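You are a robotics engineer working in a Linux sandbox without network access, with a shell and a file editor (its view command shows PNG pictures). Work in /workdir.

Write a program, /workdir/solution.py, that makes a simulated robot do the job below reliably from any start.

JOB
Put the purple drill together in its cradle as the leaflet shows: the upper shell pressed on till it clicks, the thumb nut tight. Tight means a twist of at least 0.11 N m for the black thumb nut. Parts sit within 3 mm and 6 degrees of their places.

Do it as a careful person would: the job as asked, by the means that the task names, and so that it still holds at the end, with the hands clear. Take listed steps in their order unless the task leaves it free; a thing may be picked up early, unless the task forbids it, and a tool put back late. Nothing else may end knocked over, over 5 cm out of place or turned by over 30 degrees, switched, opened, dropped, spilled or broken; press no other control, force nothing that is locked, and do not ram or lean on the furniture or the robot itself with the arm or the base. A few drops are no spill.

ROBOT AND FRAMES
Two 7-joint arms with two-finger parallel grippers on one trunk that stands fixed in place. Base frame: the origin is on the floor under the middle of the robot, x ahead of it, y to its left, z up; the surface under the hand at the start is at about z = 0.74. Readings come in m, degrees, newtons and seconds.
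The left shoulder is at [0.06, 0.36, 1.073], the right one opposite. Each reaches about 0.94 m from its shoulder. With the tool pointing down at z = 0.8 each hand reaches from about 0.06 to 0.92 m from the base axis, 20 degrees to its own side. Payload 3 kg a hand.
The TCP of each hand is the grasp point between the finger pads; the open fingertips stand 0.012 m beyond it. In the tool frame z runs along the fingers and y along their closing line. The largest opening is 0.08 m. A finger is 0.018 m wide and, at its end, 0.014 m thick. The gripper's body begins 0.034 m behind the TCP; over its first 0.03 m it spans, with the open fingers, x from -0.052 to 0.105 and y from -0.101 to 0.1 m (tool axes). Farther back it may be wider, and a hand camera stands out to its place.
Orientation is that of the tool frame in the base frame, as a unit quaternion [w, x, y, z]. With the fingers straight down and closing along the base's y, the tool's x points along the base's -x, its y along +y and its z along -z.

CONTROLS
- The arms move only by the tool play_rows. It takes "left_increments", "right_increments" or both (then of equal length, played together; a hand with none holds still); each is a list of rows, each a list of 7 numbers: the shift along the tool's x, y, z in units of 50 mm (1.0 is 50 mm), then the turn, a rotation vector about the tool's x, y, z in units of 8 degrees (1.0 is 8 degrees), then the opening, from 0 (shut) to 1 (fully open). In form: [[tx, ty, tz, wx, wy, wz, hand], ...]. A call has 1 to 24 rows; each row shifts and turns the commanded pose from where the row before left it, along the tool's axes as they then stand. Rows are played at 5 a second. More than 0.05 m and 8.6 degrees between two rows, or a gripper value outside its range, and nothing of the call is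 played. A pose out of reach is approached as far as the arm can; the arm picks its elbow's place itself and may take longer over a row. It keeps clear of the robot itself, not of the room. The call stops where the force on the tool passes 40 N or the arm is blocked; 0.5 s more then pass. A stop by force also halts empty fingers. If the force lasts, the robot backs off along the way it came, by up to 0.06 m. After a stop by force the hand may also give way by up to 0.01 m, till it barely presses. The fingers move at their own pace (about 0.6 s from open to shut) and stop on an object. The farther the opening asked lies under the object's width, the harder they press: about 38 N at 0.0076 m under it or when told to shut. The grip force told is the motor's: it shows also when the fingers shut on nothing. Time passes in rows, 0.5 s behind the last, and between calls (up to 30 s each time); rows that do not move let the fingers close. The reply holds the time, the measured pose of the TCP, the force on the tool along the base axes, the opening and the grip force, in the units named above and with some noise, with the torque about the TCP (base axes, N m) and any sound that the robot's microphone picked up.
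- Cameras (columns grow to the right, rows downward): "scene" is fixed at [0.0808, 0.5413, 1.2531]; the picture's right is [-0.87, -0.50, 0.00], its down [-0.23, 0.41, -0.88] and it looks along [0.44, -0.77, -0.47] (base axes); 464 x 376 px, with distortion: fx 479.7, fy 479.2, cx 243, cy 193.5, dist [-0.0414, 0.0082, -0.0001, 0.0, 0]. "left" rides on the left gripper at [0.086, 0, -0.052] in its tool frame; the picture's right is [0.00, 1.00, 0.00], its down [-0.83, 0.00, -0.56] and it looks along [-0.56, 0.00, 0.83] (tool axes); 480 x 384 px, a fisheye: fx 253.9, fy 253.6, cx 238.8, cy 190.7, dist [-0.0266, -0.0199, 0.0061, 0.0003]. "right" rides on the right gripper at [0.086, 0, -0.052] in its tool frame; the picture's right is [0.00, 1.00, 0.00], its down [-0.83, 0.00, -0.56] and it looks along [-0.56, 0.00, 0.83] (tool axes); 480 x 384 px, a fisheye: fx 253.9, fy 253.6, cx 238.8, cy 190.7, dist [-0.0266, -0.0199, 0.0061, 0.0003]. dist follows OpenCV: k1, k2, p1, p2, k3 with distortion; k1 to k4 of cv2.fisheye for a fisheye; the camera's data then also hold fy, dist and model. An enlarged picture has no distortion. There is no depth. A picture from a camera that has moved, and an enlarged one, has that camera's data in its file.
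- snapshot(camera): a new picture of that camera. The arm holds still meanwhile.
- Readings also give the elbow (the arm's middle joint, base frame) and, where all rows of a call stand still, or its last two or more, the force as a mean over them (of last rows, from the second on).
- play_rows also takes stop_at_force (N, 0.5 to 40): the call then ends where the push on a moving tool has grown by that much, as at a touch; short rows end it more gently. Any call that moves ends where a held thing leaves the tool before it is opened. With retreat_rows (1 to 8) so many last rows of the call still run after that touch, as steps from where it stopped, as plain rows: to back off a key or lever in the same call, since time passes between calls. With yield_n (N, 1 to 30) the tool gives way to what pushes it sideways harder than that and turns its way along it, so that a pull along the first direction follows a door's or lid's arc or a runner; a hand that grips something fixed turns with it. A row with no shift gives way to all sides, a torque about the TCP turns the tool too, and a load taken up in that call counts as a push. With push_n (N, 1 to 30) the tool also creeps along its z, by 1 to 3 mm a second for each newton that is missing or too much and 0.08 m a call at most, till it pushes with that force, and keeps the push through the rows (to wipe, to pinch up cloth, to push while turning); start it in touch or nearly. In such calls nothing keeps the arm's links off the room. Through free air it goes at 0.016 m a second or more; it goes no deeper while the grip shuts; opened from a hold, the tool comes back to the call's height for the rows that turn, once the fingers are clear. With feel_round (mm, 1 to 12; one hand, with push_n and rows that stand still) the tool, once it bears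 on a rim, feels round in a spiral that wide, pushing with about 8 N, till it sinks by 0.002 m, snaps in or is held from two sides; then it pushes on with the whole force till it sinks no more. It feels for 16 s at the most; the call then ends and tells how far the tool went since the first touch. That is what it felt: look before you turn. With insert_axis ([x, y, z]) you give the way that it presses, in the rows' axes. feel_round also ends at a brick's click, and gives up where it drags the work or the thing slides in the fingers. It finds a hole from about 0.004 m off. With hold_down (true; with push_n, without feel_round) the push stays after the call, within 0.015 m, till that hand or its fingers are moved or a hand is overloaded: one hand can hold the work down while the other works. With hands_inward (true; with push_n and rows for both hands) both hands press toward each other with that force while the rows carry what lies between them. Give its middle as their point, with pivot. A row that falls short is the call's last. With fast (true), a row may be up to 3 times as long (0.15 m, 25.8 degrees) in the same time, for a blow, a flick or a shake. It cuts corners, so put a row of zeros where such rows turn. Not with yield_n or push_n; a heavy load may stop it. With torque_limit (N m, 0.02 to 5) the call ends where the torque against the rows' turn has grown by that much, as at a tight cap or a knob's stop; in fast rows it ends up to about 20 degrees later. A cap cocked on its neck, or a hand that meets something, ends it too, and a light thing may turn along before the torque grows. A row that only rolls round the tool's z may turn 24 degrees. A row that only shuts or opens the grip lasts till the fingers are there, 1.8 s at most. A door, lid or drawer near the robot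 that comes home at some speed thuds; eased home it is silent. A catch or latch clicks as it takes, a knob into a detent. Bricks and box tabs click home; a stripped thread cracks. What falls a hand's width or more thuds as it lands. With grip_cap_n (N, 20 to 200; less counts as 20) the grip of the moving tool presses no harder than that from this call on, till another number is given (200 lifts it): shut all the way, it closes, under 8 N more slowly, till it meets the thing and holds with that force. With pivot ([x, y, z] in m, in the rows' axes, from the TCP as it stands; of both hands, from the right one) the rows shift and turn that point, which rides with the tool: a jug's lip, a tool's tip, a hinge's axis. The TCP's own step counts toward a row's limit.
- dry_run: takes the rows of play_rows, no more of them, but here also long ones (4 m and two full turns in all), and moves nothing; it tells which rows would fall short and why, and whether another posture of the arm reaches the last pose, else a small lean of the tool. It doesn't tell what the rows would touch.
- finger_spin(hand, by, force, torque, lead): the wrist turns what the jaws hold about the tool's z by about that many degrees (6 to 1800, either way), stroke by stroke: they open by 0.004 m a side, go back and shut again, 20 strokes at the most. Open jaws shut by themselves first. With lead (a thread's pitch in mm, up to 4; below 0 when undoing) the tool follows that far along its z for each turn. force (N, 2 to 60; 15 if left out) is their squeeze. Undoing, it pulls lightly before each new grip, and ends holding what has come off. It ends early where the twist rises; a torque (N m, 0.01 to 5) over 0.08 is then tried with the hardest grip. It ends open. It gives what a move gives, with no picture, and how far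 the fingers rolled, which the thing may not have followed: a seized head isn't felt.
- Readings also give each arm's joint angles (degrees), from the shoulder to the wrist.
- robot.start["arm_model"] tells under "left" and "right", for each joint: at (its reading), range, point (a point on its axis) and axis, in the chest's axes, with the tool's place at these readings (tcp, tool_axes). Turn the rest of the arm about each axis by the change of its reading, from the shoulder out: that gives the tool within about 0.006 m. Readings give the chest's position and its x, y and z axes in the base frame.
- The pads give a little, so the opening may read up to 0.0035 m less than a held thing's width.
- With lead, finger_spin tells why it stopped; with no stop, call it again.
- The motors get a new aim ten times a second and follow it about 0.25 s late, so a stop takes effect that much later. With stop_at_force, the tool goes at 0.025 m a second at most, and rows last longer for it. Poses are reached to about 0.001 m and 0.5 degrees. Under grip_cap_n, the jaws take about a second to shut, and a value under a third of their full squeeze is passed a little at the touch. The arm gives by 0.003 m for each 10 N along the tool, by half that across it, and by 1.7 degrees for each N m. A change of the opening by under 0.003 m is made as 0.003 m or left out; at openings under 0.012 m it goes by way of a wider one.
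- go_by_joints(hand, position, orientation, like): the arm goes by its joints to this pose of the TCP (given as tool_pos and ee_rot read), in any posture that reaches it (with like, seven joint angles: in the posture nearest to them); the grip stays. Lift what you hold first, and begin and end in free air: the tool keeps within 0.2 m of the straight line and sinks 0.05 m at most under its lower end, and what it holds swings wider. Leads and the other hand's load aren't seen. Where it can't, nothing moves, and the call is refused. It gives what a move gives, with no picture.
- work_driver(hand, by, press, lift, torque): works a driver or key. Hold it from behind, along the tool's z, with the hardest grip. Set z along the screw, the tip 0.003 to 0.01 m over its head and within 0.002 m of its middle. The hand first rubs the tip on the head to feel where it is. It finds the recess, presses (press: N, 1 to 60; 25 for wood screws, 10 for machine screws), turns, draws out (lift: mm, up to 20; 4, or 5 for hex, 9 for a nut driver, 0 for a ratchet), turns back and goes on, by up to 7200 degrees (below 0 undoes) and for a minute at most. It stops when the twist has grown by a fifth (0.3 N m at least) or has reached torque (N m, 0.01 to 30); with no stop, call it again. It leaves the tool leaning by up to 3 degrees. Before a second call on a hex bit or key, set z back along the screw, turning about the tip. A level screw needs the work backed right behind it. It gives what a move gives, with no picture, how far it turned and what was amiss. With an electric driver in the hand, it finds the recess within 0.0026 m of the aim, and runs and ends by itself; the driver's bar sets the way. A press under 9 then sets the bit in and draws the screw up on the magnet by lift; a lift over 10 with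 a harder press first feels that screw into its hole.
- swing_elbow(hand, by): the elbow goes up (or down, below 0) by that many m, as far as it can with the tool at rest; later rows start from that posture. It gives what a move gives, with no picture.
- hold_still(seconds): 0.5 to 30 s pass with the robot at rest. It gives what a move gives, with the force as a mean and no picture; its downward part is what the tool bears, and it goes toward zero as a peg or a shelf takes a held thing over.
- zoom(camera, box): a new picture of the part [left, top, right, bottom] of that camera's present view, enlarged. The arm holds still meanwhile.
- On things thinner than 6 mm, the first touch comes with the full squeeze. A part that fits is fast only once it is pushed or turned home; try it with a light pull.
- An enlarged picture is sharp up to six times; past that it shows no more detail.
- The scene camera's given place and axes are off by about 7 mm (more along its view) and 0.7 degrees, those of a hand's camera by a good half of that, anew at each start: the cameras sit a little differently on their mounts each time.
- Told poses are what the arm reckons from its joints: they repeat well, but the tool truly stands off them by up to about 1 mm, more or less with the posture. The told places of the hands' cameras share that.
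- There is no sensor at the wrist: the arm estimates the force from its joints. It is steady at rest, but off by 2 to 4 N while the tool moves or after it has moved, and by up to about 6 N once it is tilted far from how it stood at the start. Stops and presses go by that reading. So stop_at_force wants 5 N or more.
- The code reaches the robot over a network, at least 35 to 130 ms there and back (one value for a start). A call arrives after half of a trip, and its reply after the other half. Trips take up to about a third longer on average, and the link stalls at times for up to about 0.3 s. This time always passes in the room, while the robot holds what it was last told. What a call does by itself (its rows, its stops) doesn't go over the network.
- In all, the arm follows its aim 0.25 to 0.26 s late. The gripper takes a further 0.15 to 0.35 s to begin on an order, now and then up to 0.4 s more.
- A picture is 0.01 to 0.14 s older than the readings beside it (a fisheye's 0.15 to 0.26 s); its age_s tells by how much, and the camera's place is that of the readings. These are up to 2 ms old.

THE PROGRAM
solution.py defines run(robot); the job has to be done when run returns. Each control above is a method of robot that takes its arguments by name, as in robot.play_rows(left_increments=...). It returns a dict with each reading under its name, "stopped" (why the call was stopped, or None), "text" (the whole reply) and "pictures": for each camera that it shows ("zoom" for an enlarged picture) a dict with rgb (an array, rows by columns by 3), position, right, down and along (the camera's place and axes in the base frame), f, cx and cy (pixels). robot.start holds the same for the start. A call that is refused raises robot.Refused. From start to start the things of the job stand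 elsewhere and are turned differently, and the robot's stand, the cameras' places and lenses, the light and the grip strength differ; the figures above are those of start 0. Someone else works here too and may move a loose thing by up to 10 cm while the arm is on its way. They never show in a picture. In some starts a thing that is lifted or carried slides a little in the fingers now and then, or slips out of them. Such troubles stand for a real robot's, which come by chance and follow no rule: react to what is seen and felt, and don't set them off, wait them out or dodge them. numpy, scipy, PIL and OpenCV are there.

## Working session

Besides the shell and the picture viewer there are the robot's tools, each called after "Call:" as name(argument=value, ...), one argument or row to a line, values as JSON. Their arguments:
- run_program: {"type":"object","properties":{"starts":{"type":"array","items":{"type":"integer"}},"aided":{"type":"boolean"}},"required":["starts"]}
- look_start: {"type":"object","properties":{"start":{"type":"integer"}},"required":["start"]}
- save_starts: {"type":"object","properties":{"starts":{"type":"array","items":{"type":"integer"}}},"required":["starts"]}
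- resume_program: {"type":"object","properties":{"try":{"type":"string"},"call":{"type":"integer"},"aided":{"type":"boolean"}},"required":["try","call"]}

Start 0 reads:
clock: 0.0
left_tool_pos: [0.4074, 0.0505, 1.1022]
left_ee_rot: [0.0, 0.0, 1.0, 0.0]
left_wrist_force: [0.0, 0.0, 0.0]
left_ft_torque: [0.0, 0.0, 0.0]
left_opening: 0.0799
left_finger_force: 0.1
left_joint angles: [31.9, -15.7, 9.1, 130.9, 2.7, 64.6, 39.5]
left_elbow: [0.0471, 0.3529, 1.399]
right_tool_pos: [0.4999, -0.3827, 1.1032]
right_ee_rot: [-0.001, 0.0, 1.0, -0.001]
right_wrist_force: [0.0, 0.0, 0.0]
right_ft_torque: [0.0, 0.0, 0.0]
right_opening: 0.0799
right_finger_force: 0.0
right_joint angles: [-2.3, -19.9, -0.6, 135.0, -0.4, 65.0, -2.7]
right_elbow: [0.0299, -0.36, 1.3979]
chest position: [0.0, 0.0001, 1.0731]
chest axes: [[1.0, 0.0004, 0.0], [-0.0004, 1.0, 0.0], [0.0, 0.0, 1.0]]
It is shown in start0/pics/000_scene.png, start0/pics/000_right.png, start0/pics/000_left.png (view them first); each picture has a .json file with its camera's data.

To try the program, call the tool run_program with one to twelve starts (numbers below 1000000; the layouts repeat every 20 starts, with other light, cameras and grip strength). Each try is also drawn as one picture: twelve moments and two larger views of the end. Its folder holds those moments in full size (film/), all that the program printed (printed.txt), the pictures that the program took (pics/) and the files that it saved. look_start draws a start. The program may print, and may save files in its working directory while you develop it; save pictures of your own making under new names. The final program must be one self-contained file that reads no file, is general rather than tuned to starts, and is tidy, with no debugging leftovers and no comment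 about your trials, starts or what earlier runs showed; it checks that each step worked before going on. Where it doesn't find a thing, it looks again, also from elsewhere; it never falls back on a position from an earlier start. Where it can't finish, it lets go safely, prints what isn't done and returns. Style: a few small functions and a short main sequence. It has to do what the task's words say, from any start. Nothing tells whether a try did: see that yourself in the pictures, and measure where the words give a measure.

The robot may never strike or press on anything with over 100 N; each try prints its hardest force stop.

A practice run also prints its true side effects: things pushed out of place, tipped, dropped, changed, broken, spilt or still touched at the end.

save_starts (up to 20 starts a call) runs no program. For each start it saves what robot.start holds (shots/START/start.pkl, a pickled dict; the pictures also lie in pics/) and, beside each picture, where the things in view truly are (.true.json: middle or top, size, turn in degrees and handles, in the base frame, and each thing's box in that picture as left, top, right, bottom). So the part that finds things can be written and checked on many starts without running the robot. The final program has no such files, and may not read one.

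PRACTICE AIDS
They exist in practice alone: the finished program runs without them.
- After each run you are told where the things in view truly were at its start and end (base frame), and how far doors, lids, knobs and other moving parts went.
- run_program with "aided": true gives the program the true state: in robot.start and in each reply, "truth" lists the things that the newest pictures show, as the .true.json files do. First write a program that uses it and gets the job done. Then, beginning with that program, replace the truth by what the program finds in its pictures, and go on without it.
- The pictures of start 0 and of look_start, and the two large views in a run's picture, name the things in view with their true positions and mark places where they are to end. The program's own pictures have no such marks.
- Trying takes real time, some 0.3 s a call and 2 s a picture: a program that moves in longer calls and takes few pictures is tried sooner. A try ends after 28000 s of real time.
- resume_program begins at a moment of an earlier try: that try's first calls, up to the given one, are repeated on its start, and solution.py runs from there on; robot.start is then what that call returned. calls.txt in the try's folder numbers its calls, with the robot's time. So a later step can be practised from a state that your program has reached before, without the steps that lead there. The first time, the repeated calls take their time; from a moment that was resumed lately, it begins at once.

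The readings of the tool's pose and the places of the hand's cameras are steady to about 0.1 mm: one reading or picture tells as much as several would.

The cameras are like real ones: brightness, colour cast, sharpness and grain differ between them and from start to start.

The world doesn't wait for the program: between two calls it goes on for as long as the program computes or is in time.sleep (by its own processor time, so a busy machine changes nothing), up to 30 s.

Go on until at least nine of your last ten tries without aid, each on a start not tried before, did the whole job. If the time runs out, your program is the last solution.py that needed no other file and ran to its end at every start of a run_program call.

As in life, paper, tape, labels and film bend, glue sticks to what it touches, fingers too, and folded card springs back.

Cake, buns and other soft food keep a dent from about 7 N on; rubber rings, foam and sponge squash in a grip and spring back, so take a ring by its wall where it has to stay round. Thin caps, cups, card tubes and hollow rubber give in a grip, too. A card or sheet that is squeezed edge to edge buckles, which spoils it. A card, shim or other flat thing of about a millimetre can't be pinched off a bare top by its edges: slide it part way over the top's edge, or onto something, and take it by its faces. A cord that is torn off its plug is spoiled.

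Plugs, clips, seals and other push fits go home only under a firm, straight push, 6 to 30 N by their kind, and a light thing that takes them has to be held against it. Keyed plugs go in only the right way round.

```bash
cd /workdir; ls -laR . | head -50; cat start0/pics/*.json; nproc; free -g; python3 -c "import cv2, scipy, numpy; print(cv2.__version__, scipy.__version__, numpy.__version__)"; pip list 2>/dev/null
```

```text
.:
total 16
drwxr-xr-x  4 agent agent 4096 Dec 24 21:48 .
drwxr-xr-x 22 root  root  4096 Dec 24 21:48 ..
drwxr-xr-x  2 agent agent 4096 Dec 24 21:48 pics
drwxr-xr-x  3 agent agent 4096 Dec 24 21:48 start0

./pics:
total 8
drwxr-xr-x 2 agent agent 4096 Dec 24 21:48 .
drwxr-xr-x 4 agent agent 4096 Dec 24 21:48 ..

./start0:
total 12
drwxr-xr-x 3 agent agent 4096 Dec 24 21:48 .
drwxr-xr-x 4 agent agent 4096 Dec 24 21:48 ..
drwxr-xr-x 2 agent agent 4096 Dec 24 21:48 pics

./start0/pics:
total 892
drwxr-xr-x 2 agent agent   4096 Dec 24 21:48 .
drwxr-xr-x 3 agent agent   4096 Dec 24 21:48 ..
-rw-r--r-- 1 agent agent    274 Jan  1  1970 000_left.json
-rw-r--r-- 1 agent agent 291183 Jan  1  1970 000_left.png
-rw-r--r-- 1 agent agent    272 Jan  1  1970 000_right.json
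-rw-r--r-- 1 agent agent 305273 Jan  1  1970 000_right.png
-rw-r--r-- 1 agent agent    272 Jan  1  1970 000_scene.json
-rw-r--r-- 1 agent agent 289541 Jan  1  1970 000_scene.png
{"position": [0.3202, 0.0507, 1.1545], "right": [-0.0006, 1.0, -0.0014], "down": [0.8261, 0.0013, 0.5636], "along": [0.5636, -0.0009, -0.8261], "f": 253.9, "cx": 238.8, "cy": 190.7, "fy": 253.6, "dist": [-0.0266, -0.0199, 0.0061, 0.0003], "model": "fisheye", "age_s": 0.224}{"position": [0.414, -0.3824, 1.1552], "right": [-0.0005, 1.0, -0.0032], "down": [0.8272, 0.0022, 0.562], "along": [0.562, -0.0024, -0.8272], "f": 253.9, "cx": 238.8, "cy": 190.7, "fy": 253.6, "dist": [-0.0266, -0.0199, 0.0061, 0.0003], "model": "fisheye", "age_s": 0.224}{"position": [0.0808, 0.5413, 1.2531], "right": [-0.8669, -0.4986, 0.0], "down": [-0.2345, 0.4077, -0.8825], "along": [0.44, -0.765, -0.4703], "f": 479.7, "cx": 243.0, "cy": 193.5, "fy": 479.2, "dist": [-0.0414, 0.0082, -0.0001, 0.0, 0], "model": "radial", "age_s": 0.097}2
               total        used        free      shared  buff/cache   available
Mem:               3           0           3           0           0           3
Swap:              0           0           0
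4.12.0 1.16.1 2.3.5
```

View /workdir/start0/pics/000_scene.png

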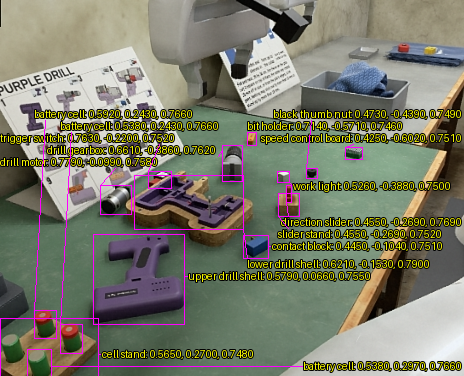

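View /workdir/start0/pics/000_right.png

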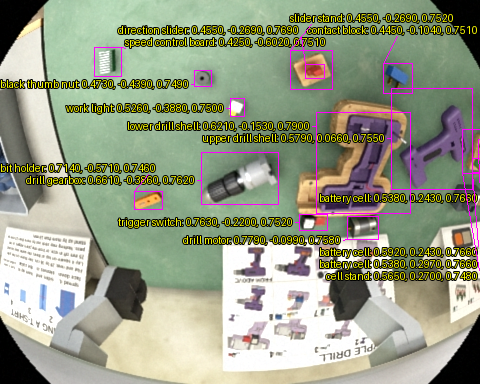

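View /workdir/start0/pics/000_left.png

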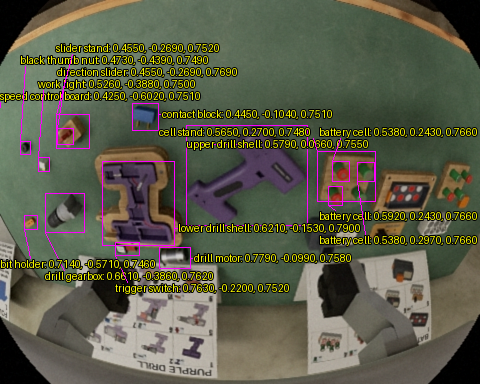

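Call:
save_starts(
  starts=[0,1,2,3,4,5,6,7,8,9,10,11,12,13,14,15,16,17,18,19],
)

```text
shots/0: start.pkl, pics/000_scene.true.json, pics/000_right.true.json, pics/000_left.true.json
shots/1: start.pkl, pics/000_scene.true.json, pics/000_right.true.json, pics/000_left.true.json
shots/2: start.pkl, pics/000_scene.true.json, pics/000_right.true.json, pics/000_left.true.json
shots/3: start.pkl, pics/000_scene.true.json, pics/000_right.true.json, pics/000_left.true.json
shots/4: start.pkl, pics/000_scene.true.json, pics/000_right.true.json, pics/000_left.true.json
shots/5: start.pkl, pics/000_scene.true.json, pics/000_right.true.json, pics/000_left.true.json
shots/6: start.pkl, pics/000_scene.true.json, pics/000_right.true.json, pics/000_left.true.json
shots/7: start.pkl, pics/000_scene.true.json, pics/000_right.true.json, pics/000_left.true.json
shots/8: start.pkl, pics/000_scene.true.json, pics/000_right.true.json, pics/000_left.true.json
shots/9: start.pkl, pics/000_scene.true.json, pics/000_right.true.json, pics/000_left.true.json
shots/10: start.pkl, pics/000_scene.true.json, pics/000_right.true.json, pics/000_left.true.json
shots/11: start.pkl, pics/000_scene.true.json, pics/000_right.true.json, pics/000_left.true.json
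shots/12: start.pkl, pics/000_scene.true.json, pics/000_right.true.json, pics/000_left.true.json
shots/13: start.pkl, pics/000_scene.true.json, pics/000_right.true.json, pics/000_left.true.json
shots/14: start.pkl, pics/000_scene.true.json, pics/000_right.true.json, pics/000_left.true.json
shots/15: start.pkl, pics/000_scene.true.json, pics/000_right.true.json, pics/000_left.true.json
shots/16: start.pkl, pics/000_scene.true.json, pics/000_right.true.json, pics/000_left.true.json
shots/17: start.pkl, pics/000_scene.true.json, pics/000_right.true.json, pics/000_left.true.json
shots/18: start.pkl, pics/000_scene.true.json, pics/000_right.true.json, pics/000_left.true.json
shots/19: start.pkl, pics/000_scene.true.json, pics/000_right.true.json, pics/000_left.true.json
```

```bash
cd /workdir; ls -R shots | head -40; cat shots/0/pics/*right*.true.json
```

```text
shots:
0
1
10
11
12
13
14
15
16
17
18
19
2
3
4
5
6
7
8
9

shots/0:
pics
start.pkl

shots/0/pics:
000_left.json
000_left.png
000_left.true.json
000_right.json
000_right.png
000_right.true.json
000_scene.json
000_scene.png
000_scene.true.json

shots/1:
pics
start.pkl
{"time_s": 0.0, "things": [{"name": "drill motor", "centre": [0.779, -0.099, 0.758], "size": [0.072, 0.036, 0.036], "yaw": -78.0, "tilt": 0, "foot_top_z": [0.74, 0.776], "box": [347, 216, 378, 239]}, {"name": "drill gearbox", "centre": [0.661, -0.386, 0.762], "size": [0.137, 0.044, 0.044], "yaw": -62.0, "tilt": 0, "foot_top_z": [0.74, 0.784], "box": [201, 152, 278, 204]}, {"name": "trigger switch", "centre": [0.763, -0.22, 0.752], "size": [0.056, 0.032, 0.024], "yaw": 87.0, "tilt": 0, "foot_top_z": [0.74, 0.764], "box": [299, 214, 327, 230]}, {"name": "speed control board", "centre": [0.425, -0.602, 0.751], "size": [0.022, 0.04, 0.022], "yaw": 86.0, "tilt":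 0, "foot_top_z": [0.74, 0.762], "box": [94, 47, 121, 76]}, {"name": "contact block", "centre": [0.445, -0.104, 0.751], "size": [0.038, 0.035, 0.022], "yaw": 74.0, "tilt": 0, "foot_top_z": [0.74, 0.762], "box": [383, 63, 412, 93]}, {"name": "work light", "centre": [0.526, -0.388, 0.75], "size": [0.026, 0.018, 0.02], "yaw": -23.0, "tilt": 0, "foot_top_z": [0.74, 0.76], "box": [230, 98, 244, 116]}, {"name": "direction slider", "centre": [0.455, -0.269, 0.769], "size": [0.024, 0.009, 0.054], "yaw": -62.0, "tilt": 0, "foot_top_z": [0.742, 0.796], "box": [305, 64, 324, 78]}, {"name": "bit holder", "centre": [0.714, -0.571, 0.746], "size": [0.064, 0.018, 0.012], "yaw": -68.0, "tilt": 0, "foot_top_z": [0.74, 0.752], "box": [134, 191, 162, 209]}, {"name": "upper drill shell", "centre": [0.579, 0.066, 0.755], "size": [0.138, 0.197, 0.029], "yaw": 44.0, "tilt": 0, "foot_top_z": [0.74, 0.769], "box": [391, 88, 472, 189]}, {"name": "black thumb nut", "centre": [0.473, -0.439, 0.749], "size": [0.023, 0.022, 0.018], "yaw": 154.0, "tilt": 0, "foot_top_z": [0.74, 0.758], "box": [194, 70, 211, 86]}, {"name": "slider stand", "centre": [0.455, -0.269, 0.752], "size": [0.05, 0.04, 0.024], "yaw": -62.0, "tilt": 0, "foot_top_z": [0.74, 0.764], "box": [290, 50, 332, 89]}, {"name": "battery cell", "centre": [0.538, 0.243, 0.766], "size": [0.022, 0.022, 0.043], "yaw": 90.0, "tilt": 0, "foot_top_z": [0.745, 0.788], "box": [478, 139, 491, 154]}, {"name": "battery cell", "centre": [0.592, 0.243, 0.766], "size": [0.022, 0.022, 0.043], "yaw": 90.0, "tilt": 0, "foot_top_z": [0.745, 0.788], "box": [472, 158, 485, 172]}, {"name": "lower drill shell", "centre": [0.621, -0.153, 0.79], "size": [0.138, 0.197, 0.075], "yaw": -90.0, "tilt": 0, "foot_top_z": [0.752, 0.827], "box": [316, 112, 410, 213]}, {"name":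 "battery cell", "centre": [0.538, 0.297, 0.766], "size": [0.022, 0.022, 0.043], "yaw": 90.0, "tilt": 180, "foot_top_z": [0.745, 0.788], "box": [488, 142, 498, 156]}, {"name": "cell stand", "centre": [0.565, 0.27, 0.748], "size": [0.1, 0.1, 0.017], "yaw": -90.0, "tilt": 0, "foot_top_z": [0.74, 0.757], "box": [462, 129, 497, 173]}]}
```

```bash
cd /workdir; mkdir -p tmp; cat > mont.py <<'E'
import sys,cv2,numpy as np
def mont(files,cols,out,scale=1):
    ims=[cv2.imread(f) if isinstance(f,str) else f for f in files]
    h=max(i.shape[0] for i in ims);w=max(i.shape[1] for i in ims)
    rows=(len(ims)+cols-1)//cols
    M=np.zeros((rows*h,cols*w,3),np.uint8)
    for k,i in enumerate(ims):
        M[k//cols*h:k//cols*h+i.shape[0],k%cols*w:k%cols*w+i.shape[1]]=i
    if scale!=1: M=cv2.resize(M,None,fx=scale,fy=scale,interpolation=cv2.INTER_CUBIC if scale>1 else cv2.INTER_AREA)
    cv2.imwrite(out,M)
if __name__=='__main__':
    mont(sys.argv[4:],int(sys.argv[2]),sys.argv[1],float(sys.argv[3]))
E
python3 mont.py tmp/a.png 4 1 $(for i in 0 1 2 3 4 5 6 7 8 9 10 11; do echo shots/$i/pics/000_scene.png; done)
python3 mont.py tmp/b.png 4 1 $(for i in 0 1 2 3 4 5; do echo shots/$i/pics/000_right.png shots/$i/pics/000_left.png; done)
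python3 - <<'E'
import json,pickle
for s in range(20):
    d={}
    for c in ['scene','left','right']:
        for t in json.load(open(f'shots/{s}/pics/000_{c}.true.json'))['things']:
            d[(t['name'],tuple(t['centre']))]=t
    st=pickle.load(open(f'shots/{s}/start.pkl','rb'))
    print('---',s,st['left_tool_pos'],st['right_tool_pos'],st['chest position'] if 'chest position' in st else '')
    for k in sorted(d):
        t=d[k]
        if 'cell' in k[0]: continue
        print('  ',t['name'],t['centre'],t['size'],t['yaw'],t['tilt'])
print(st.keys())
E
```

```text
--- 0 [0.4074, 0.0505, 1.1022] [0.4999, -0.3827, 1.1032] [0.0, 0.0001, 1.0731]
   bit holder [0.714, -0.571, 0.746] [0.064, 0.018, 0.012] -68.0 0
   black thumb nut [0.473, -0.439, 0.749] [0.023, 0.022, 0.018] 154.0 0
   contact block [0.445, -0.104, 0.751] [0.038, 0.035, 0.022] 74.0 0
   direction slider [0.455, -0.269, 0.769] [0.024, 0.009, 0.054] -62.0 0
   drill gearbox [0.661, -0.386, 0.762] [0.137, 0.044, 0.044] -62.0 0
   drill motor [0.779, -0.099, 0.758] [0.072, 0.036, 0.036] -78.0 0
   lower drill shell [0.621, -0.153, 0.79] [0.138, 0.197, 0.075] -90.0 0
   slider stand [0.455, -0.269, 0.752] [0.05, 0.04, 0.024] -62.0 0
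   speed control board [0.425, -0.602, 0.751] [0.022, 0.04, 0.022] 86.0 0
   trigger switch [0.763, -0.22, 0.752] [0.056, 0.032, 0.024] 87.0 0
   upper drill shell [0.579, 0.066, 0.755] [0.138, 0.197, 0.029] 44.0 0
   work light [0.526, -0.388, 0.75] [0.026, 0.018, 0.02] -23.0 0
--- 1 [0.6537, 0.1289, 1.0481] [0.5058, -0.3024, 1.0373] [0.0001, 0.0001, 1.0731]
   battery cover [0.755, 0.47, 0.776] [0.118, 0.066, 0.072] -90.0 0
   bit holder [0.518, -0.016, 0.746] [0.064, 0.018, 0.012] -115.0 0
   black thumb nut [0.551, -0.374, 0.749] [0.023, 0.022, 0.018] 149.0 0
   contact block [0.878, -0.2, 0.751] [0.038, 0.035, 0.022] -73.0 0
   direction slider [0.583, -0.123, 0.769] [0.024, 0.009, 0.054] -100.0 0
   drill gearbox [0.732, -0.201, 0.762] [0.137, 0.044, 0.044] -99.0 0
   drill motor [0.449, -0.162, 0.758] [0.072, 0.036, 0.036] 41.0 0
   lower drill shell [0.67, 0.047, 0.79] [0.138, 0.197, 0.075] -90.0 0
   purple drill leaflet [0.923, 0.087, 0.873] [0.42, 0.193, 0.265] -90.0 0
   slider stand [0.583, -0.123, 0.752] [0.05, 0.04, 0.024] -100.0 0
   speed control board [0.647, -0.34, 0.751] [0.022, 0.04, 0.022] -12.0 0
   trigger switch [0.642, -0.271, 0.752] [0.056, 0.032, 0.024] 113.0 0
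   upper drill shell [0.683, 0.217, 0.755] [0.138, 0.197, 0.029] 89.0 0
   work light [0.713, -0.088, 0.75] [0.026, 0.018, 0.02] 98.0 0
--- 2 [0.5706, 0.2158, 1.0902] [0.6034, -0.3447, 1.0591] [-0.0, 0.0, 1.0731]
   bit holder [0.538, -0.219, 0.746] [0.064, 0.018, 0.012] -9.0 0
   black thumb nut [0.494, -0.29, 0.749] [0.023, 0.022, 0.018] -60.0 0
   contact block [0.423, 0.02, 0.751] [0.038, 0.035, 0.022] -128.0 0
   direction slider [0.501, -0.124, 0.769] [0.024, 0.009, 0.054] -95.0 0
   drill gearbox [0.738, -0.334, 0.762] [0.137, 0.044, 0.044] 84.0 0
   drill motor [0.656, -0.266, 0.758] [0.072, 0.036, 0.036] 100.0 0
   lower drill shell [0.621, -0.003, 0.79] [0.138, 0.197, 0.075] -90.0 0
   slider stand [0.501, -0.124, 0.752] [0.05, 0.04, 0.024] -95.0 0
   speed control board [0.617, -0.411, 0.751] [0.022, 0.04, 0.022] 101.0 0
   trigger switch [0.626, -0.175, 0.752] [0.056, 0.032, 0.024] 104.0 0
   upper drill shell [0.471, 0.232, 0.755] [0.138, 0.197, 0.029] 117.0 0
   work light [0.462, -0.339, 0.75] [0.026, 0.018, 0.02] 165.0 0
--- 3 [0.6479, 0.2251, 1.0059] [0.4456, -0.2691, 1.077] [0.0001, 0.0, 1.0731]
   bit holder [0.777, -0.313, 0.746] [0.064, 0.018, 0.012] 122.0 0
   black thumb nut [0.675, -0.284, 0.749] [0.023, 0.022, 0.018] -54.0 0
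   contact block [0.596, -0.175, 0.751] [0.038, 0.035, 0.022] 159.0 0
   direction slider [0.544, -0.052, 0.769] [0.024, 0.009, 0.054] -82.0 0
   drill gearbox [0.893, -0.355, 0.762] [0.137, 0.044, 0.044] -142.0 0
   drill motor [0.559, 0.036, 0.758] [0.072, 0.036, 0.036] 0.0 0
   lower drill shell [0.771, -0.003, 0.79] [0.138, 0.197, 0.075] -90.0 0
   speed control board [0.479, -0.321, 0.751] [0.022, 0.04, 0.022] -113.0 0
   trigger switch [0.693, -0.386, 0.752] [0.056, 0.032, 0.024] -165.0 0
   upper drill shell [0.686, 0.203, 0.755] [0.138, 0.197, 0.029] 28.0 0
   work light [0.575, -0.233, 0.75] [0.026, 0.018, 0.02] -115.0 0
--- 4 [0.61, 0.22, 1.0107] [0.478, -0.2632, 1.0359] [0.0001, 0.0001, 1.073]
   bit holder [0.626, -0.222, 0.746] [0.064, 0.018, 0.012] -115.0 0
   black thumb nut [0.685, -0.305, 0.749] [0.023, 0.022, 0.018] 126.0 0
   contact block [0.447, -0.115, 0.751] [0.038, 0.035, 0.022] -119.0 0
   direction slider [0.544, -0.061, 0.769] [0.024, 0.009, 0.054] -114.0 0
   drill gearbox [0.83, -0.199, 0.762] [0.137, 0.044, 0.044] 87.0 0
   drill motor [0.743, -0.134, 0.758] [0.072, 0.036, 0.036] 151.0 0
   lower drill shell [0.72, 0.047, 0.79] [0.138, 0.197, 0.075] -90.0 0
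   slider stand [0.544, -0.061, 0.752] [0.05, 0.04, 0.024] -114.0 0
   speed control board [0.569, 0.076, 0.751] [0.022, 0.04, 0.022] -127.0 0
   trigger switch [0.529, -0.144, 0.752] [0.056, 0.032, 0.024] 17.0 0
   upper drill shell [0.71, 0.271, 0.755] [0.138, 0.197, 0.029] -140.0 0
   work light [0.645, -0.09, 0.75] [0.026, 0.018, 0.02] 135.0 0
--- 5 [0.6287, 0.1849, 1.0741] [0.4662, -0.3044, 1.0869] [-0.0002, -0.0001, 1.0729]
   battery cover [0.755, 0.47, 0.776] [0.118, 0.066, 0.072] -90.0 0
   bit holder [0.776, -0.312, 0.746] [0.064, 0.018, 0.012] 35.0 0
   black thumb nut [0.848, -0.288, 0.749] [0.023, 0.022, 0.018] 75.0 0
   contact block [0.683, -0.413, 0.751] [0.038, 0.035, 0.022] -100.0 0
   direction slider [0.617, -0.116, 0.769] [0.024, 0.009, 0.054] -126.0 0
   drill gearbox [0.783, -0.172, 0.762] [0.137, 0.044, 0.044] -108.0 0
   drill motor [0.622, -0.204, 0.758] [0.072, 0.036, 0.036] -175.0 0
   lower drill shell [0.67, 0.047, 0.79] [0.138, 0.197, 0.075] -90.0 0
   slider stand [0.617, -0.116, 0.752] [0.05, 0.04, 0.024] -126.0 0
   speed control board [0.486, -0.096, 0.751] [0.022, 0.04, 0.022] 91.0 0
   trigger switch [0.489, 0.003, 0.752] [0.056, 0.032, 0.024] -45.0 0
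   upper drill shell [0.681, 0.254, 0.755] [0.138, 0.197, 0.029] 11.0 0
   work light [0.449, -0.183, 0.75] [0.026, 0.018, 0.02] -44.0 0
--- 6 [0.5558, 0.1188, 1.0797] [0.425, -0.302, 1.1032] [-0.0, -0.0001, 1.0731]
   bit holder [0.631, -0.247, 0.746] [0.064, 0.018, 0.012] 111.0 0
   black thumb nut [0.597, -0.404, 0.749] [0.023, 0.022, 0.018] 139.0 0
   contact block [0.511, -0.277, 0.751] [0.038, 0.035, 0.022] -16.0 0
   direction slider [0.48, -0.121, 0.769] [0.024, 0.009, 0.054] -61.0 0
   drill gearbox [0.758, -0.346, 0.762] [0.137, 0.044, 0.044] -9.0 0
   drill motor [0.796, -0.183, 0.758] [0.072, 0.036, 0.036] -1.0 0
   lower drill shell [0.671, -0.053, 0.79] [0.138, 0.197, 0.075] -90.0 0
   slider stand [0.48, -0.121, 0.752] [0.05, 0.04, 0.024] -61.0 0
   speed control board [0.528, -0.013, 0.751] [0.022, 0.04, 0.022] 48.0 0
   trigger switch [0.697, -0.465, 0.752] [0.056, 0.032, 0.024] -12.0 0
   upper drill shell [0.719, 0.157, 0.755] [0.138, 0.197, 0.029] -133.0 0
   work light [0.729, -0.251, 0.75] [0.026, 0.018, 0.02] -122.0 0
--- 7 [0.5148, 0.1304, 1.0815] [0.447, -0.268, 1.0929] [-0.0001, -0.0001, 1.0728]
   bit holder [0.364, -0.055, 0.746] [0.064, 0.018, 0.012] -65.0 0
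   black thumb nut [0.453, -0.156, 0.749] [0.023, 0.022, 0.018] 25.0 0
   contact block [0.631, -0.344, 0.751] [0.038, 0.035, 0.022] -44.0 0
   direction slider [0.522, -0.02, 0.769] [0.024, 0.009, 0.054] -89.0 0
   drill gearbox [0.739, -0.27, 0.762] [0.137, 0.044, 0.044] -90.0 0
   drill motor [0.656, -0.071, 0.758] [0.072, 0.036, 0.036] 132.0 0
   lower drill shell [0.62, 0.097, 0.79] [0.138, 0.197, 0.075] -90.0 0
   slider stand [0.522, -0.02, 0.752] [0.05, 0.04, 0.024] -89.0 0
   speed control board [0.658, 0.22, 0.751] [0.022, 0.04, 0.022] -105.0 0
   trigger switch [0.661, -0.209, 0.752] [0.056, 0.032, 0.024] -4.0 0
   upper drill shell [0.479, 0.319, 0.755] [0.138, 0.197, 0.029] -173.0 0
   work light [0.761, -0.107, 0.75] [0.026, 0.018, 0.02] 69.0 0
--- 8 [0.6134, 0.1913, 1.0527] [0.5794, -0.2411, 1.0099] [-0.0, 0.0, 1.0729]
   battery cover [0.755, 0.47, 0.776] [0.118, 0.066, 0.072] -90.0 0
   bit holder [0.804, -0.218, 0.746] [0.064, 0.018, 0.012] 161.0 0
   black thumb nut [0.623, -0.075, 0.749] [0.023, 0.022, 0.018] 67.0 0
   contact block [0.454, -0.23, 0.751] [0.038, 0.035, 0.022] 7.0 0
   direction slider [0.521, -0.033, 0.769] [0.024, 0.009, 0.054] -79.0 0
   drill gearbox [0.695, -0.128, 0.762] [0.137, 0.044, 0.044] 100.0 0
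   drill motor [0.385, -0.15, 0.758] [0.072, 0.036, 0.036] -178.0 0
   lower drill shell [0.67, 0.047, 0.79] [0.138, 0.197, 0.075] -90.0 0
   slider stand [0.521, -0.033, 0.752] [0.05, 0.04, 0.024] -79.0 0
   speed control board [0.62, -0.295, 0.751] [0.022, 0.04, 0.022] 83.0 0
   trigger switch [0.573, -0.19, 0.752] [0.056, 0.032, 0.024] -102.0 0
   upper drill shell [0.551, 0.24, 0.755] [0.138, 0.197, 0.029] -3.0 0
   work light [0.767, -0.162, 0.75] [0.026, 0.018, 0.02] -63.0 0
--- 9 [0.5082, 0.1051, 1.0981] [0.4466, -0.2561, 1.0555] [0.0001, 0.0001, 1.0732]
   bit holder [0.424, -0.258, 0.746] [0.064, 0.018, 0.012] 99.0 0
   black thumb nut [0.624, -0.282, 0.749] [0.023, 0.022, 0.018] 174.0 0
   contact block [0.571, -0.318, 0.751] [0.038, 0.035, 0.022] 30.0 0
   direction slider [0.458, -0.088, 0.769] [0.024, 0.009, 0.054] -70.0 0
   drill gearbox [0.737, -0.235, 0.762] [0.137, 0.044, 0.044] -78.0 0
   drill motor [0.545, -0.421, 0.758] [0.072, 0.036, 0.036] 132.0 0
   lower drill shell [0.621, -0.003, 0.79] [0.138, 0.197, 0.075] -90.0 0
   slider stand [0.458, -0.088, 0.752] [0.05, 0.04, 0.024] -70.0 0
   speed control board [0.373, -0.055, 0.751] [0.022, 0.04, 0.022] 127.0 0
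   trigger switch [0.632, -0.136, 0.752] [0.056, 0.032, 0.024] 61.0 0
   upper drill shell [0.624, 0.203, 0.755] [0.138, 0.197, 0.029] 35.0 0
   work light [0.471, -0.269, 0.75] [0.026, 0.018, 0.02] -67.0 0
--- 10 [0.4095, 0.0352, 1.0731] [0.4799, -0.4267, 1.0363] [0.0001, 0.0001, 1.073]
   bit holder [0.622, -0.231, 0.746] [0.064, 0.018, 0.012] -67.0 0
   black thumb nut [0.76, -0.242, 0.749] [0.023, 0.022, 0.018] 15.0 0
   contact block [0.768, -0.181, 0.751] [0.038, 0.035, 0.022] -40.0 0
   direction slider [0.482, -0.164, 0.769] [0.024, 0.009, 0.054] -79.0 0
   drill gearbox [0.74, -0.436, 0.762] [0.137, 0.044, 0.044] -145.0 0
   drill motor [0.776, -0.1, 0.758] [0.072, 0.036, 0.036] -85.0 0
   lower drill shell [0.621, -0.103, 0.79] [0.138, 0.197, 0.075] -90.0 0
   slider stand [0.482, -0.164, 0.752] [0.05, 0.04, 0.024] -79.0 0
   speed control board [0.7, 0.047, 0.751] [0.022, 0.04, 0.022] -177.0 0
   trigger switch [0.468, -0.432, 0.752] [0.056, 0.032, 0.024] 121.0 0
   upper drill shell [0.509, 0.111, 0.755] [0.138, 0.197, 0.029] -156.0 0
   work light [0.687, -0.27, 0.75] [0.026, 0.018, 0.02] 29.0 0
--- 11 [0.6742, 0.1288, 1.0182] [0.5651, -0.3598, 1.0247] [-0.0001, -0.0001, 1.0731]
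   battery cover [0.755, 0.37, 0.776] [0.118, 0.066, 0.072] -90.0 0
   bit holder [0.809, -0.466, 0.746] [0.064, 0.018, 0.012] 167.0 0
   black thumb nut [0.82, -0.152, 0.749] [0.023, 0.022, 0.018] 95.0 0
   contact block [0.81, 0.103, 0.751] [0.038, 0.035, 0.022] 134.0 0
   direction slider [0.564, -0.167, 0.769] [0.024, 0.009, 0.054] -95.0 0
   drill gearbox [0.79, -0.336, 0.762] [0.137, 0.044, 0.044] -97.0 0
   drill motor [0.698, -0.234, 0.758] [0.072, 0.036, 0.036] -64.0 0
   lower drill shell [0.671, -0.053, 0.79] [0.138, 0.197, 0.075] -90.0 0
   slider stand [0.564, -0.167, 0.752] [0.05, 0.04, 0.024] -95.0 0
   speed control board [0.833, -0.076, 0.751] [0.022, 0.04, 0.022] -18.0 0
   trigger switch [0.486, -0.379, 0.752] [0.056, 0.032, 0.024] -153.0 0
   upper drill shell [0.674, 0.158, 0.755] [0.138, 0.197, 0.029] -12.0 0
   work light [0.393, -0.394, 0.75] [0.026, 0.018, 0.02] -161.0 0
--- 12 [0.5855, 0.1091, 1.0775] [0.4396, -0.321, 1.0291] [0.0, 0.0001, 1.0731]
   bit holder [0.857, -0.419, 0.746] [0.064, 0.018, 0.012] -180.0 0
   black thumb nut [0.64, -0.015, 0.749] [0.023, 0.022, 0.018] -159.0 0
   contact block [0.509, -0.236, 0.751] [0.038, 0.035, 0.022] 153.0 0
   direction slider [0.565, -0.086, 0.769] [0.024, 0.009, 0.054] -64.0 0
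   drill gearbox [0.889, -0.326, 0.762] [0.137, 0.044, 0.044] 7.0 0
   drill motor [0.745, -0.158, 0.758] [0.072, 0.036, 0.036] 87.0 0
   lower drill shell [0.771, -0.003, 0.79] [0.138, 0.197, 0.075] -90.0 0
   slider stand [0.565, -0.086, 0.752] [0.05, 0.04, 0.024] -64.0 0
   speed control board [0.587, -0.175, 0.751] [0.022, 0.04, 0.022] -161.0 0
   trigger switch [0.697, -0.321, 0.752] [0.056, 0.032, 0.024] -38.0 0
   upper drill shell [0.733, 0.167, 0.755] [0.138, 0.197, 0.029] -82.0 0
   work light [0.865, -0.134, 0.75] [0.026, 0.018, 0.02] -144.0 0
--- 13 [0.6638, 0.1727, 1.0325] [0.5593, -0.3357, 1.0477] [-0.0002, -0.0001, 1.073]
   battery cover [0.705, 0.32, 0.776] [0.118, 0.066, 0.072] -90.0 0
   bit holder [0.575, -0.478, 0.746] [0.064, 0.018, 0.012] 10.0 0
   black thumb nut [0.762, -0.321, 0.749] [0.023, 0.022, 0.018] 36.0 0
   contact block [0.708, -0.241, 0.751] [0.038, 0.035, 0.022] 45.0 0
   direction slider [0.529, -0.272, 0.769] [0.024, 0.009, 0.054] -86.0 0
   drill gearbox [0.664, -0.354, 0.762] [0.137, 0.044, 0.044] -108.0 0
   drill motor [0.759, 0.023, 0.758] [0.072, 0.036, 0.036] 71.0 0
   slider stand [0.529, -0.272, 0.752] [0.05, 0.04, 0.024] -86.0 0
   speed control board [0.486, -0.371, 0.751] [0.022, 0.04, 0.022] 126.0 0
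   trigger switch [0.436, -0.106, 0.752] [0.056, 0.032, 0.024] 12.0 0
   upper drill shell [0.531, 0.079, 0.755] [0.138, 0.197, 0.029] -92.0 0
   work light [0.732, -0.517, 0.75] [0.026, 0.018, 0.02] 43.0 0
--- 14 [0.6743, 0.1542, 1.0208] [0.4806, -0.2751, 1.0057] [0.0001, -0.0, 1.0732]
   bit holder [0.697, -0.357, 0.746] [0.064, 0.018, 0.012] 19.0 0
   black thumb nut [0.633, -0.244, 0.749] [0.023, 0.022, 0.018] -178.0 0
   contact block [0.693, -0.205, 0.751] [0.038, 0.035, 0.022] -86.0 0
   direction slider [0.497, -0.121, 0.769] [0.024, 0.009, 0.054] -96.0 0
   drill gearbox [0.813, -0.339, 0.762] [0.137, 0.044, 0.044] -41.0 0
   drill motor [0.84, -0.227, 0.758] [0.072, 0.036, 0.036] -169.0 0
   lower drill shell [0.721, -0.053, 0.79] [0.138, 0.197, 0.075] -90.0 0
   slider stand [0.497, -0.121, 0.752] [0.05, 0.04, 0.024] -96.0 0
   speed control board [0.533, -0.235, 0.751] [0.022, 0.04, 0.022] 110.0 0
   trigger switch [0.52, -0.365, 0.752] [0.056, 0.032, 0.024] 39.0 0
   upper drill shell [0.72, 0.176, 0.755] [0.138, 0.197, 0.029] 23.0 0
   work light [0.641, -0.2, 0.75] [0.026, 0.018, 0.02] -59.0 0
--- 15 [0.6058, 0.2236, 1.0348] [0.5795, -0.2705, 1.0338] [-0.0, 0.0001, 1.073]
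   bit holder [0.544, -0.088, 0.746] [0.064, 0.018, 0.012] -123.0 0
   black thumb nut [0.531, -0.315, 0.749] [0.023, 0.022, 0.018] -29.0 0
   contact block [0.796, -0.034, 0.751] [0.038, 0.035, 0.022] 120.0 0
   direction slider [0.642, -0.105, 0.769] [0.024, 0.009, 0.054] -84.0 0
   drill gearbox [0.773, -0.146, 0.762] [0.137, 0.044, 0.044] -59.0 0
   drill motor [0.669, -0.318, 0.758] [0.072, 0.036, 0.036] 142.0 0
   lower drill shell [0.67, 0.097, 0.79] [0.138, 0.197, 0.075] -90.0 0
   slider stand [0.642, -0.105, 0.752] [0.05, 0.04, 0.024] -84.0 0
   speed control board [0.512, 0.071, 0.751] [0.022, 0.04, 0.022] 42.0 0
   trigger switch [0.841, -0.288, 0.752] [0.056, 0.032, 0.024] 130.0 0
   upper drill shell [0.669, 0.343, 0.755] [0.138, 0.197, 0.029] -80.0 0
   work light [0.571, -0.221, 0.75] [0.026, 0.018, 0.02] 40.0 0
--- 16 [0.6211, 0.197, 1.0866] [0.5183, -0.3078, 1.011] [0.0002, 0.0, 1.073]
   bit holder [0.81, -0.143, 0.746] [0.064, 0.018, 0.012] -100.0 0
   black thumb nut [0.751, -0.127, 0.749] [0.023, 0.022, 0.018] 93.0 0
   contact block [0.508, -0.035, 0.751] [0.038, 0.035, 0.022] -72.0 0
   direction slider [0.509, -0.157, 0.769] [0.024, 0.009, 0.054] -71.0 0
   drill gearbox [0.885, -0.329, 0.762] [0.137, 0.044, 0.044] -12.0 0
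   drill motor [0.725, -0.295, 0.758] [0.072, 0.036, 0.036] -153.0 0
   lower drill shell [0.671, -0.003, 0.79] [0.138, 0.197, 0.075] -90.0 0
   slider stand [0.509, -0.157, 0.752] [0.05, 0.04, 0.024] -71.0 0
   speed control board [0.838, -0.05, 0.751] [0.022, 0.04, 0.022] 158.0 0
   trigger switch [0.493, -0.271, 0.752] [0.056, 0.032, 0.024] -77.0 0
   upper drill shell [0.692, 0.221, 0.755] [0.138, 0.197, 0.029] -78.0 0
   work light [0.598, -0.422, 0.75] [0.026, 0.018, 0.02] -47.0 0
--- 17 [0.522, 0.0922, 1.0374] [0.445, -0.4007, 1.0292] [-0.0001, -0.0, 1.0729]
   bit holder [0.611, -0.269, 0.746] [0.064, 0.018, 0.012] 90.0 0
   black thumb nut [0.617, -0.333, 0.749] [0.023, 0.022, 0.018] 109.0 0
   contact block [0.517, -0.03, 0.751] [0.038, 0.035, 0.022] 94.0 0
   direction slider [0.638, -0.186, 0.769] [0.024, 0.009, 0.054] -98.0 0
   drill gearbox [0.719, -0.334, 0.762] [0.137, 0.044, 0.044] -118.0 0
   drill motor [0.486, -0.381, 0.758] [0.072, 0.036, 0.036] 165.0 0
   lower drill shell [0.671, -0.053, 0.79] [0.138, 0.197, 0.075] -90.0 0
   slider stand [0.638, -0.186, 0.752] [0.05, 0.04, 0.024] -98.0 0
   speed control board [0.798, -0.166, 0.751] [0.022, 0.04, 0.022] 142.0 0
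   trigger switch [0.647, -0.449, 0.752] [0.056, 0.032, 0.024] -148.0 0
   upper drill shell [0.644, 0.17, 0.755] [0.138, 0.197, 0.029] -138.0 0
   work light [0.695, -0.227, 0.75] [0.026, 0.018, 0.02] -125.0 0
--- 18 [0.6655, 0.1903, 1.0939] [0.538, -0.2225, 1.0588] [-0.0001, -0.0, 1.073]
   battery cover [0.755, 0.47, 0.776] [0.118, 0.066, 0.072] -90.0 0
   bit holder [0.622, -0.409, 0.746] [0.064, 0.018, 0.012] 67.0 0
   black thumb nut [0.467, -0.114, 0.749] [0.023, 0.022, 0.018] 156.0 0
   contact block [0.58, -0.254, 0.751] [0.038, 0.035, 0.022] 168.0 0
   direction slider [0.583, -0.078, 0.769] [0.024, 0.009, 0.054] -86.0 0
   drill gearbox [0.765, -0.36, 0.762] [0.137, 0.044, 0.044] 45.0 0
   drill motor [0.505, 0.034, 0.758] [0.072, 0.036, 0.036] -46.0 0
   lower drill shell [0.671, 0.047, 0.79] [0.138, 0.197, 0.075] -90.0 0
   purple drill leaflet [0.977, 0.02, 0.873] [0.42, 0.193, 0.265] -89.0 0
   slider stand [0.583, -0.078, 0.752] [0.05, 0.04, 0.024] -86.0 0
   speed control board [0.822, 0.064, 0.751] [0.022, 0.04, 0.022] 80.0 0
   trigger switch [0.716, -0.174, 0.752] [0.056, 0.032, 0.024] -173.0 0
   upper drill shell [0.657, 0.26, 0.755] [0.138, 0.197, 0.029] 142.0 0
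   work light [0.806, 0.017, 0.75] [0.026, 0.018, 0.02] 105.0 0
--- 19 [0.6702, 0.1337, 1.0891] [0.4786, -0.3314, 1.0147] [0.0001, -0.0001, 1.0731]
   battery cover [0.805, 0.42, 0.776] [0.118, 0.066, 0.072] -90.0 0
   bit holder [0.833, -0.226, 0.746] [0.064, 0.018, 0.012] 128.0 0
   black thumb nut [0.667, -0.132, 0.749] [0.023, 0.022, 0.018] 179.0 0
   contact block [0.473, -0.142, 0.751] [0.038, 0.035, 0.022] -179.0 0
   direction slider [0.509, -0.058, 0.769] [0.024, 0.009, 0.054] -112.0 0
   drill gearbox [0.866, -0.05, 0.762] [0.137, 0.044, 0.044] 86.0 0
   drill motor [0.429, -0.273, 0.758] [0.072, 0.036, 0.036] 106.0 0
   lower drill shell [0.721, -0.003, 0.79] [0.138, 0.197, 0.075] -90.0 0
   slider stand [0.509, -0.058, 0.752] [0.05, 0.04, 0.024] -112.0 0
   speed control board [0.743, -0.343, 0.751] [0.022, 0.04, 0.022] -129.0 0
   trigger switch [0.681, -0.266, 0.752] [0.056, 0.032, 0.024] 133.0 0
   upper drill shell [0.635, 0.215, 0.755] [0.138, 0.197, 0.029] 142.0 0
   work light [0.577, 0.015, 0.75] [0.026, 0.018, 0.02] -116.0 0
dict_keys(['stopped', 'text', 'clock', 'left_tool_pos', 'left_ee_rot', 'left_wrist_force', 'left_ft_torque', 'left_opening', 'left_finger_force', 'left_joint angles', 'left_elbow', 'right_tool_pos', 'right_ee_rot', 'right_wrist_force', 'right_ft_torque', 'right_opening', 'right_finger_force', 'right_joint angles', 'right_elbow', 'chest position', 'chest axes', 'pictures', 'arm_model'])
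```

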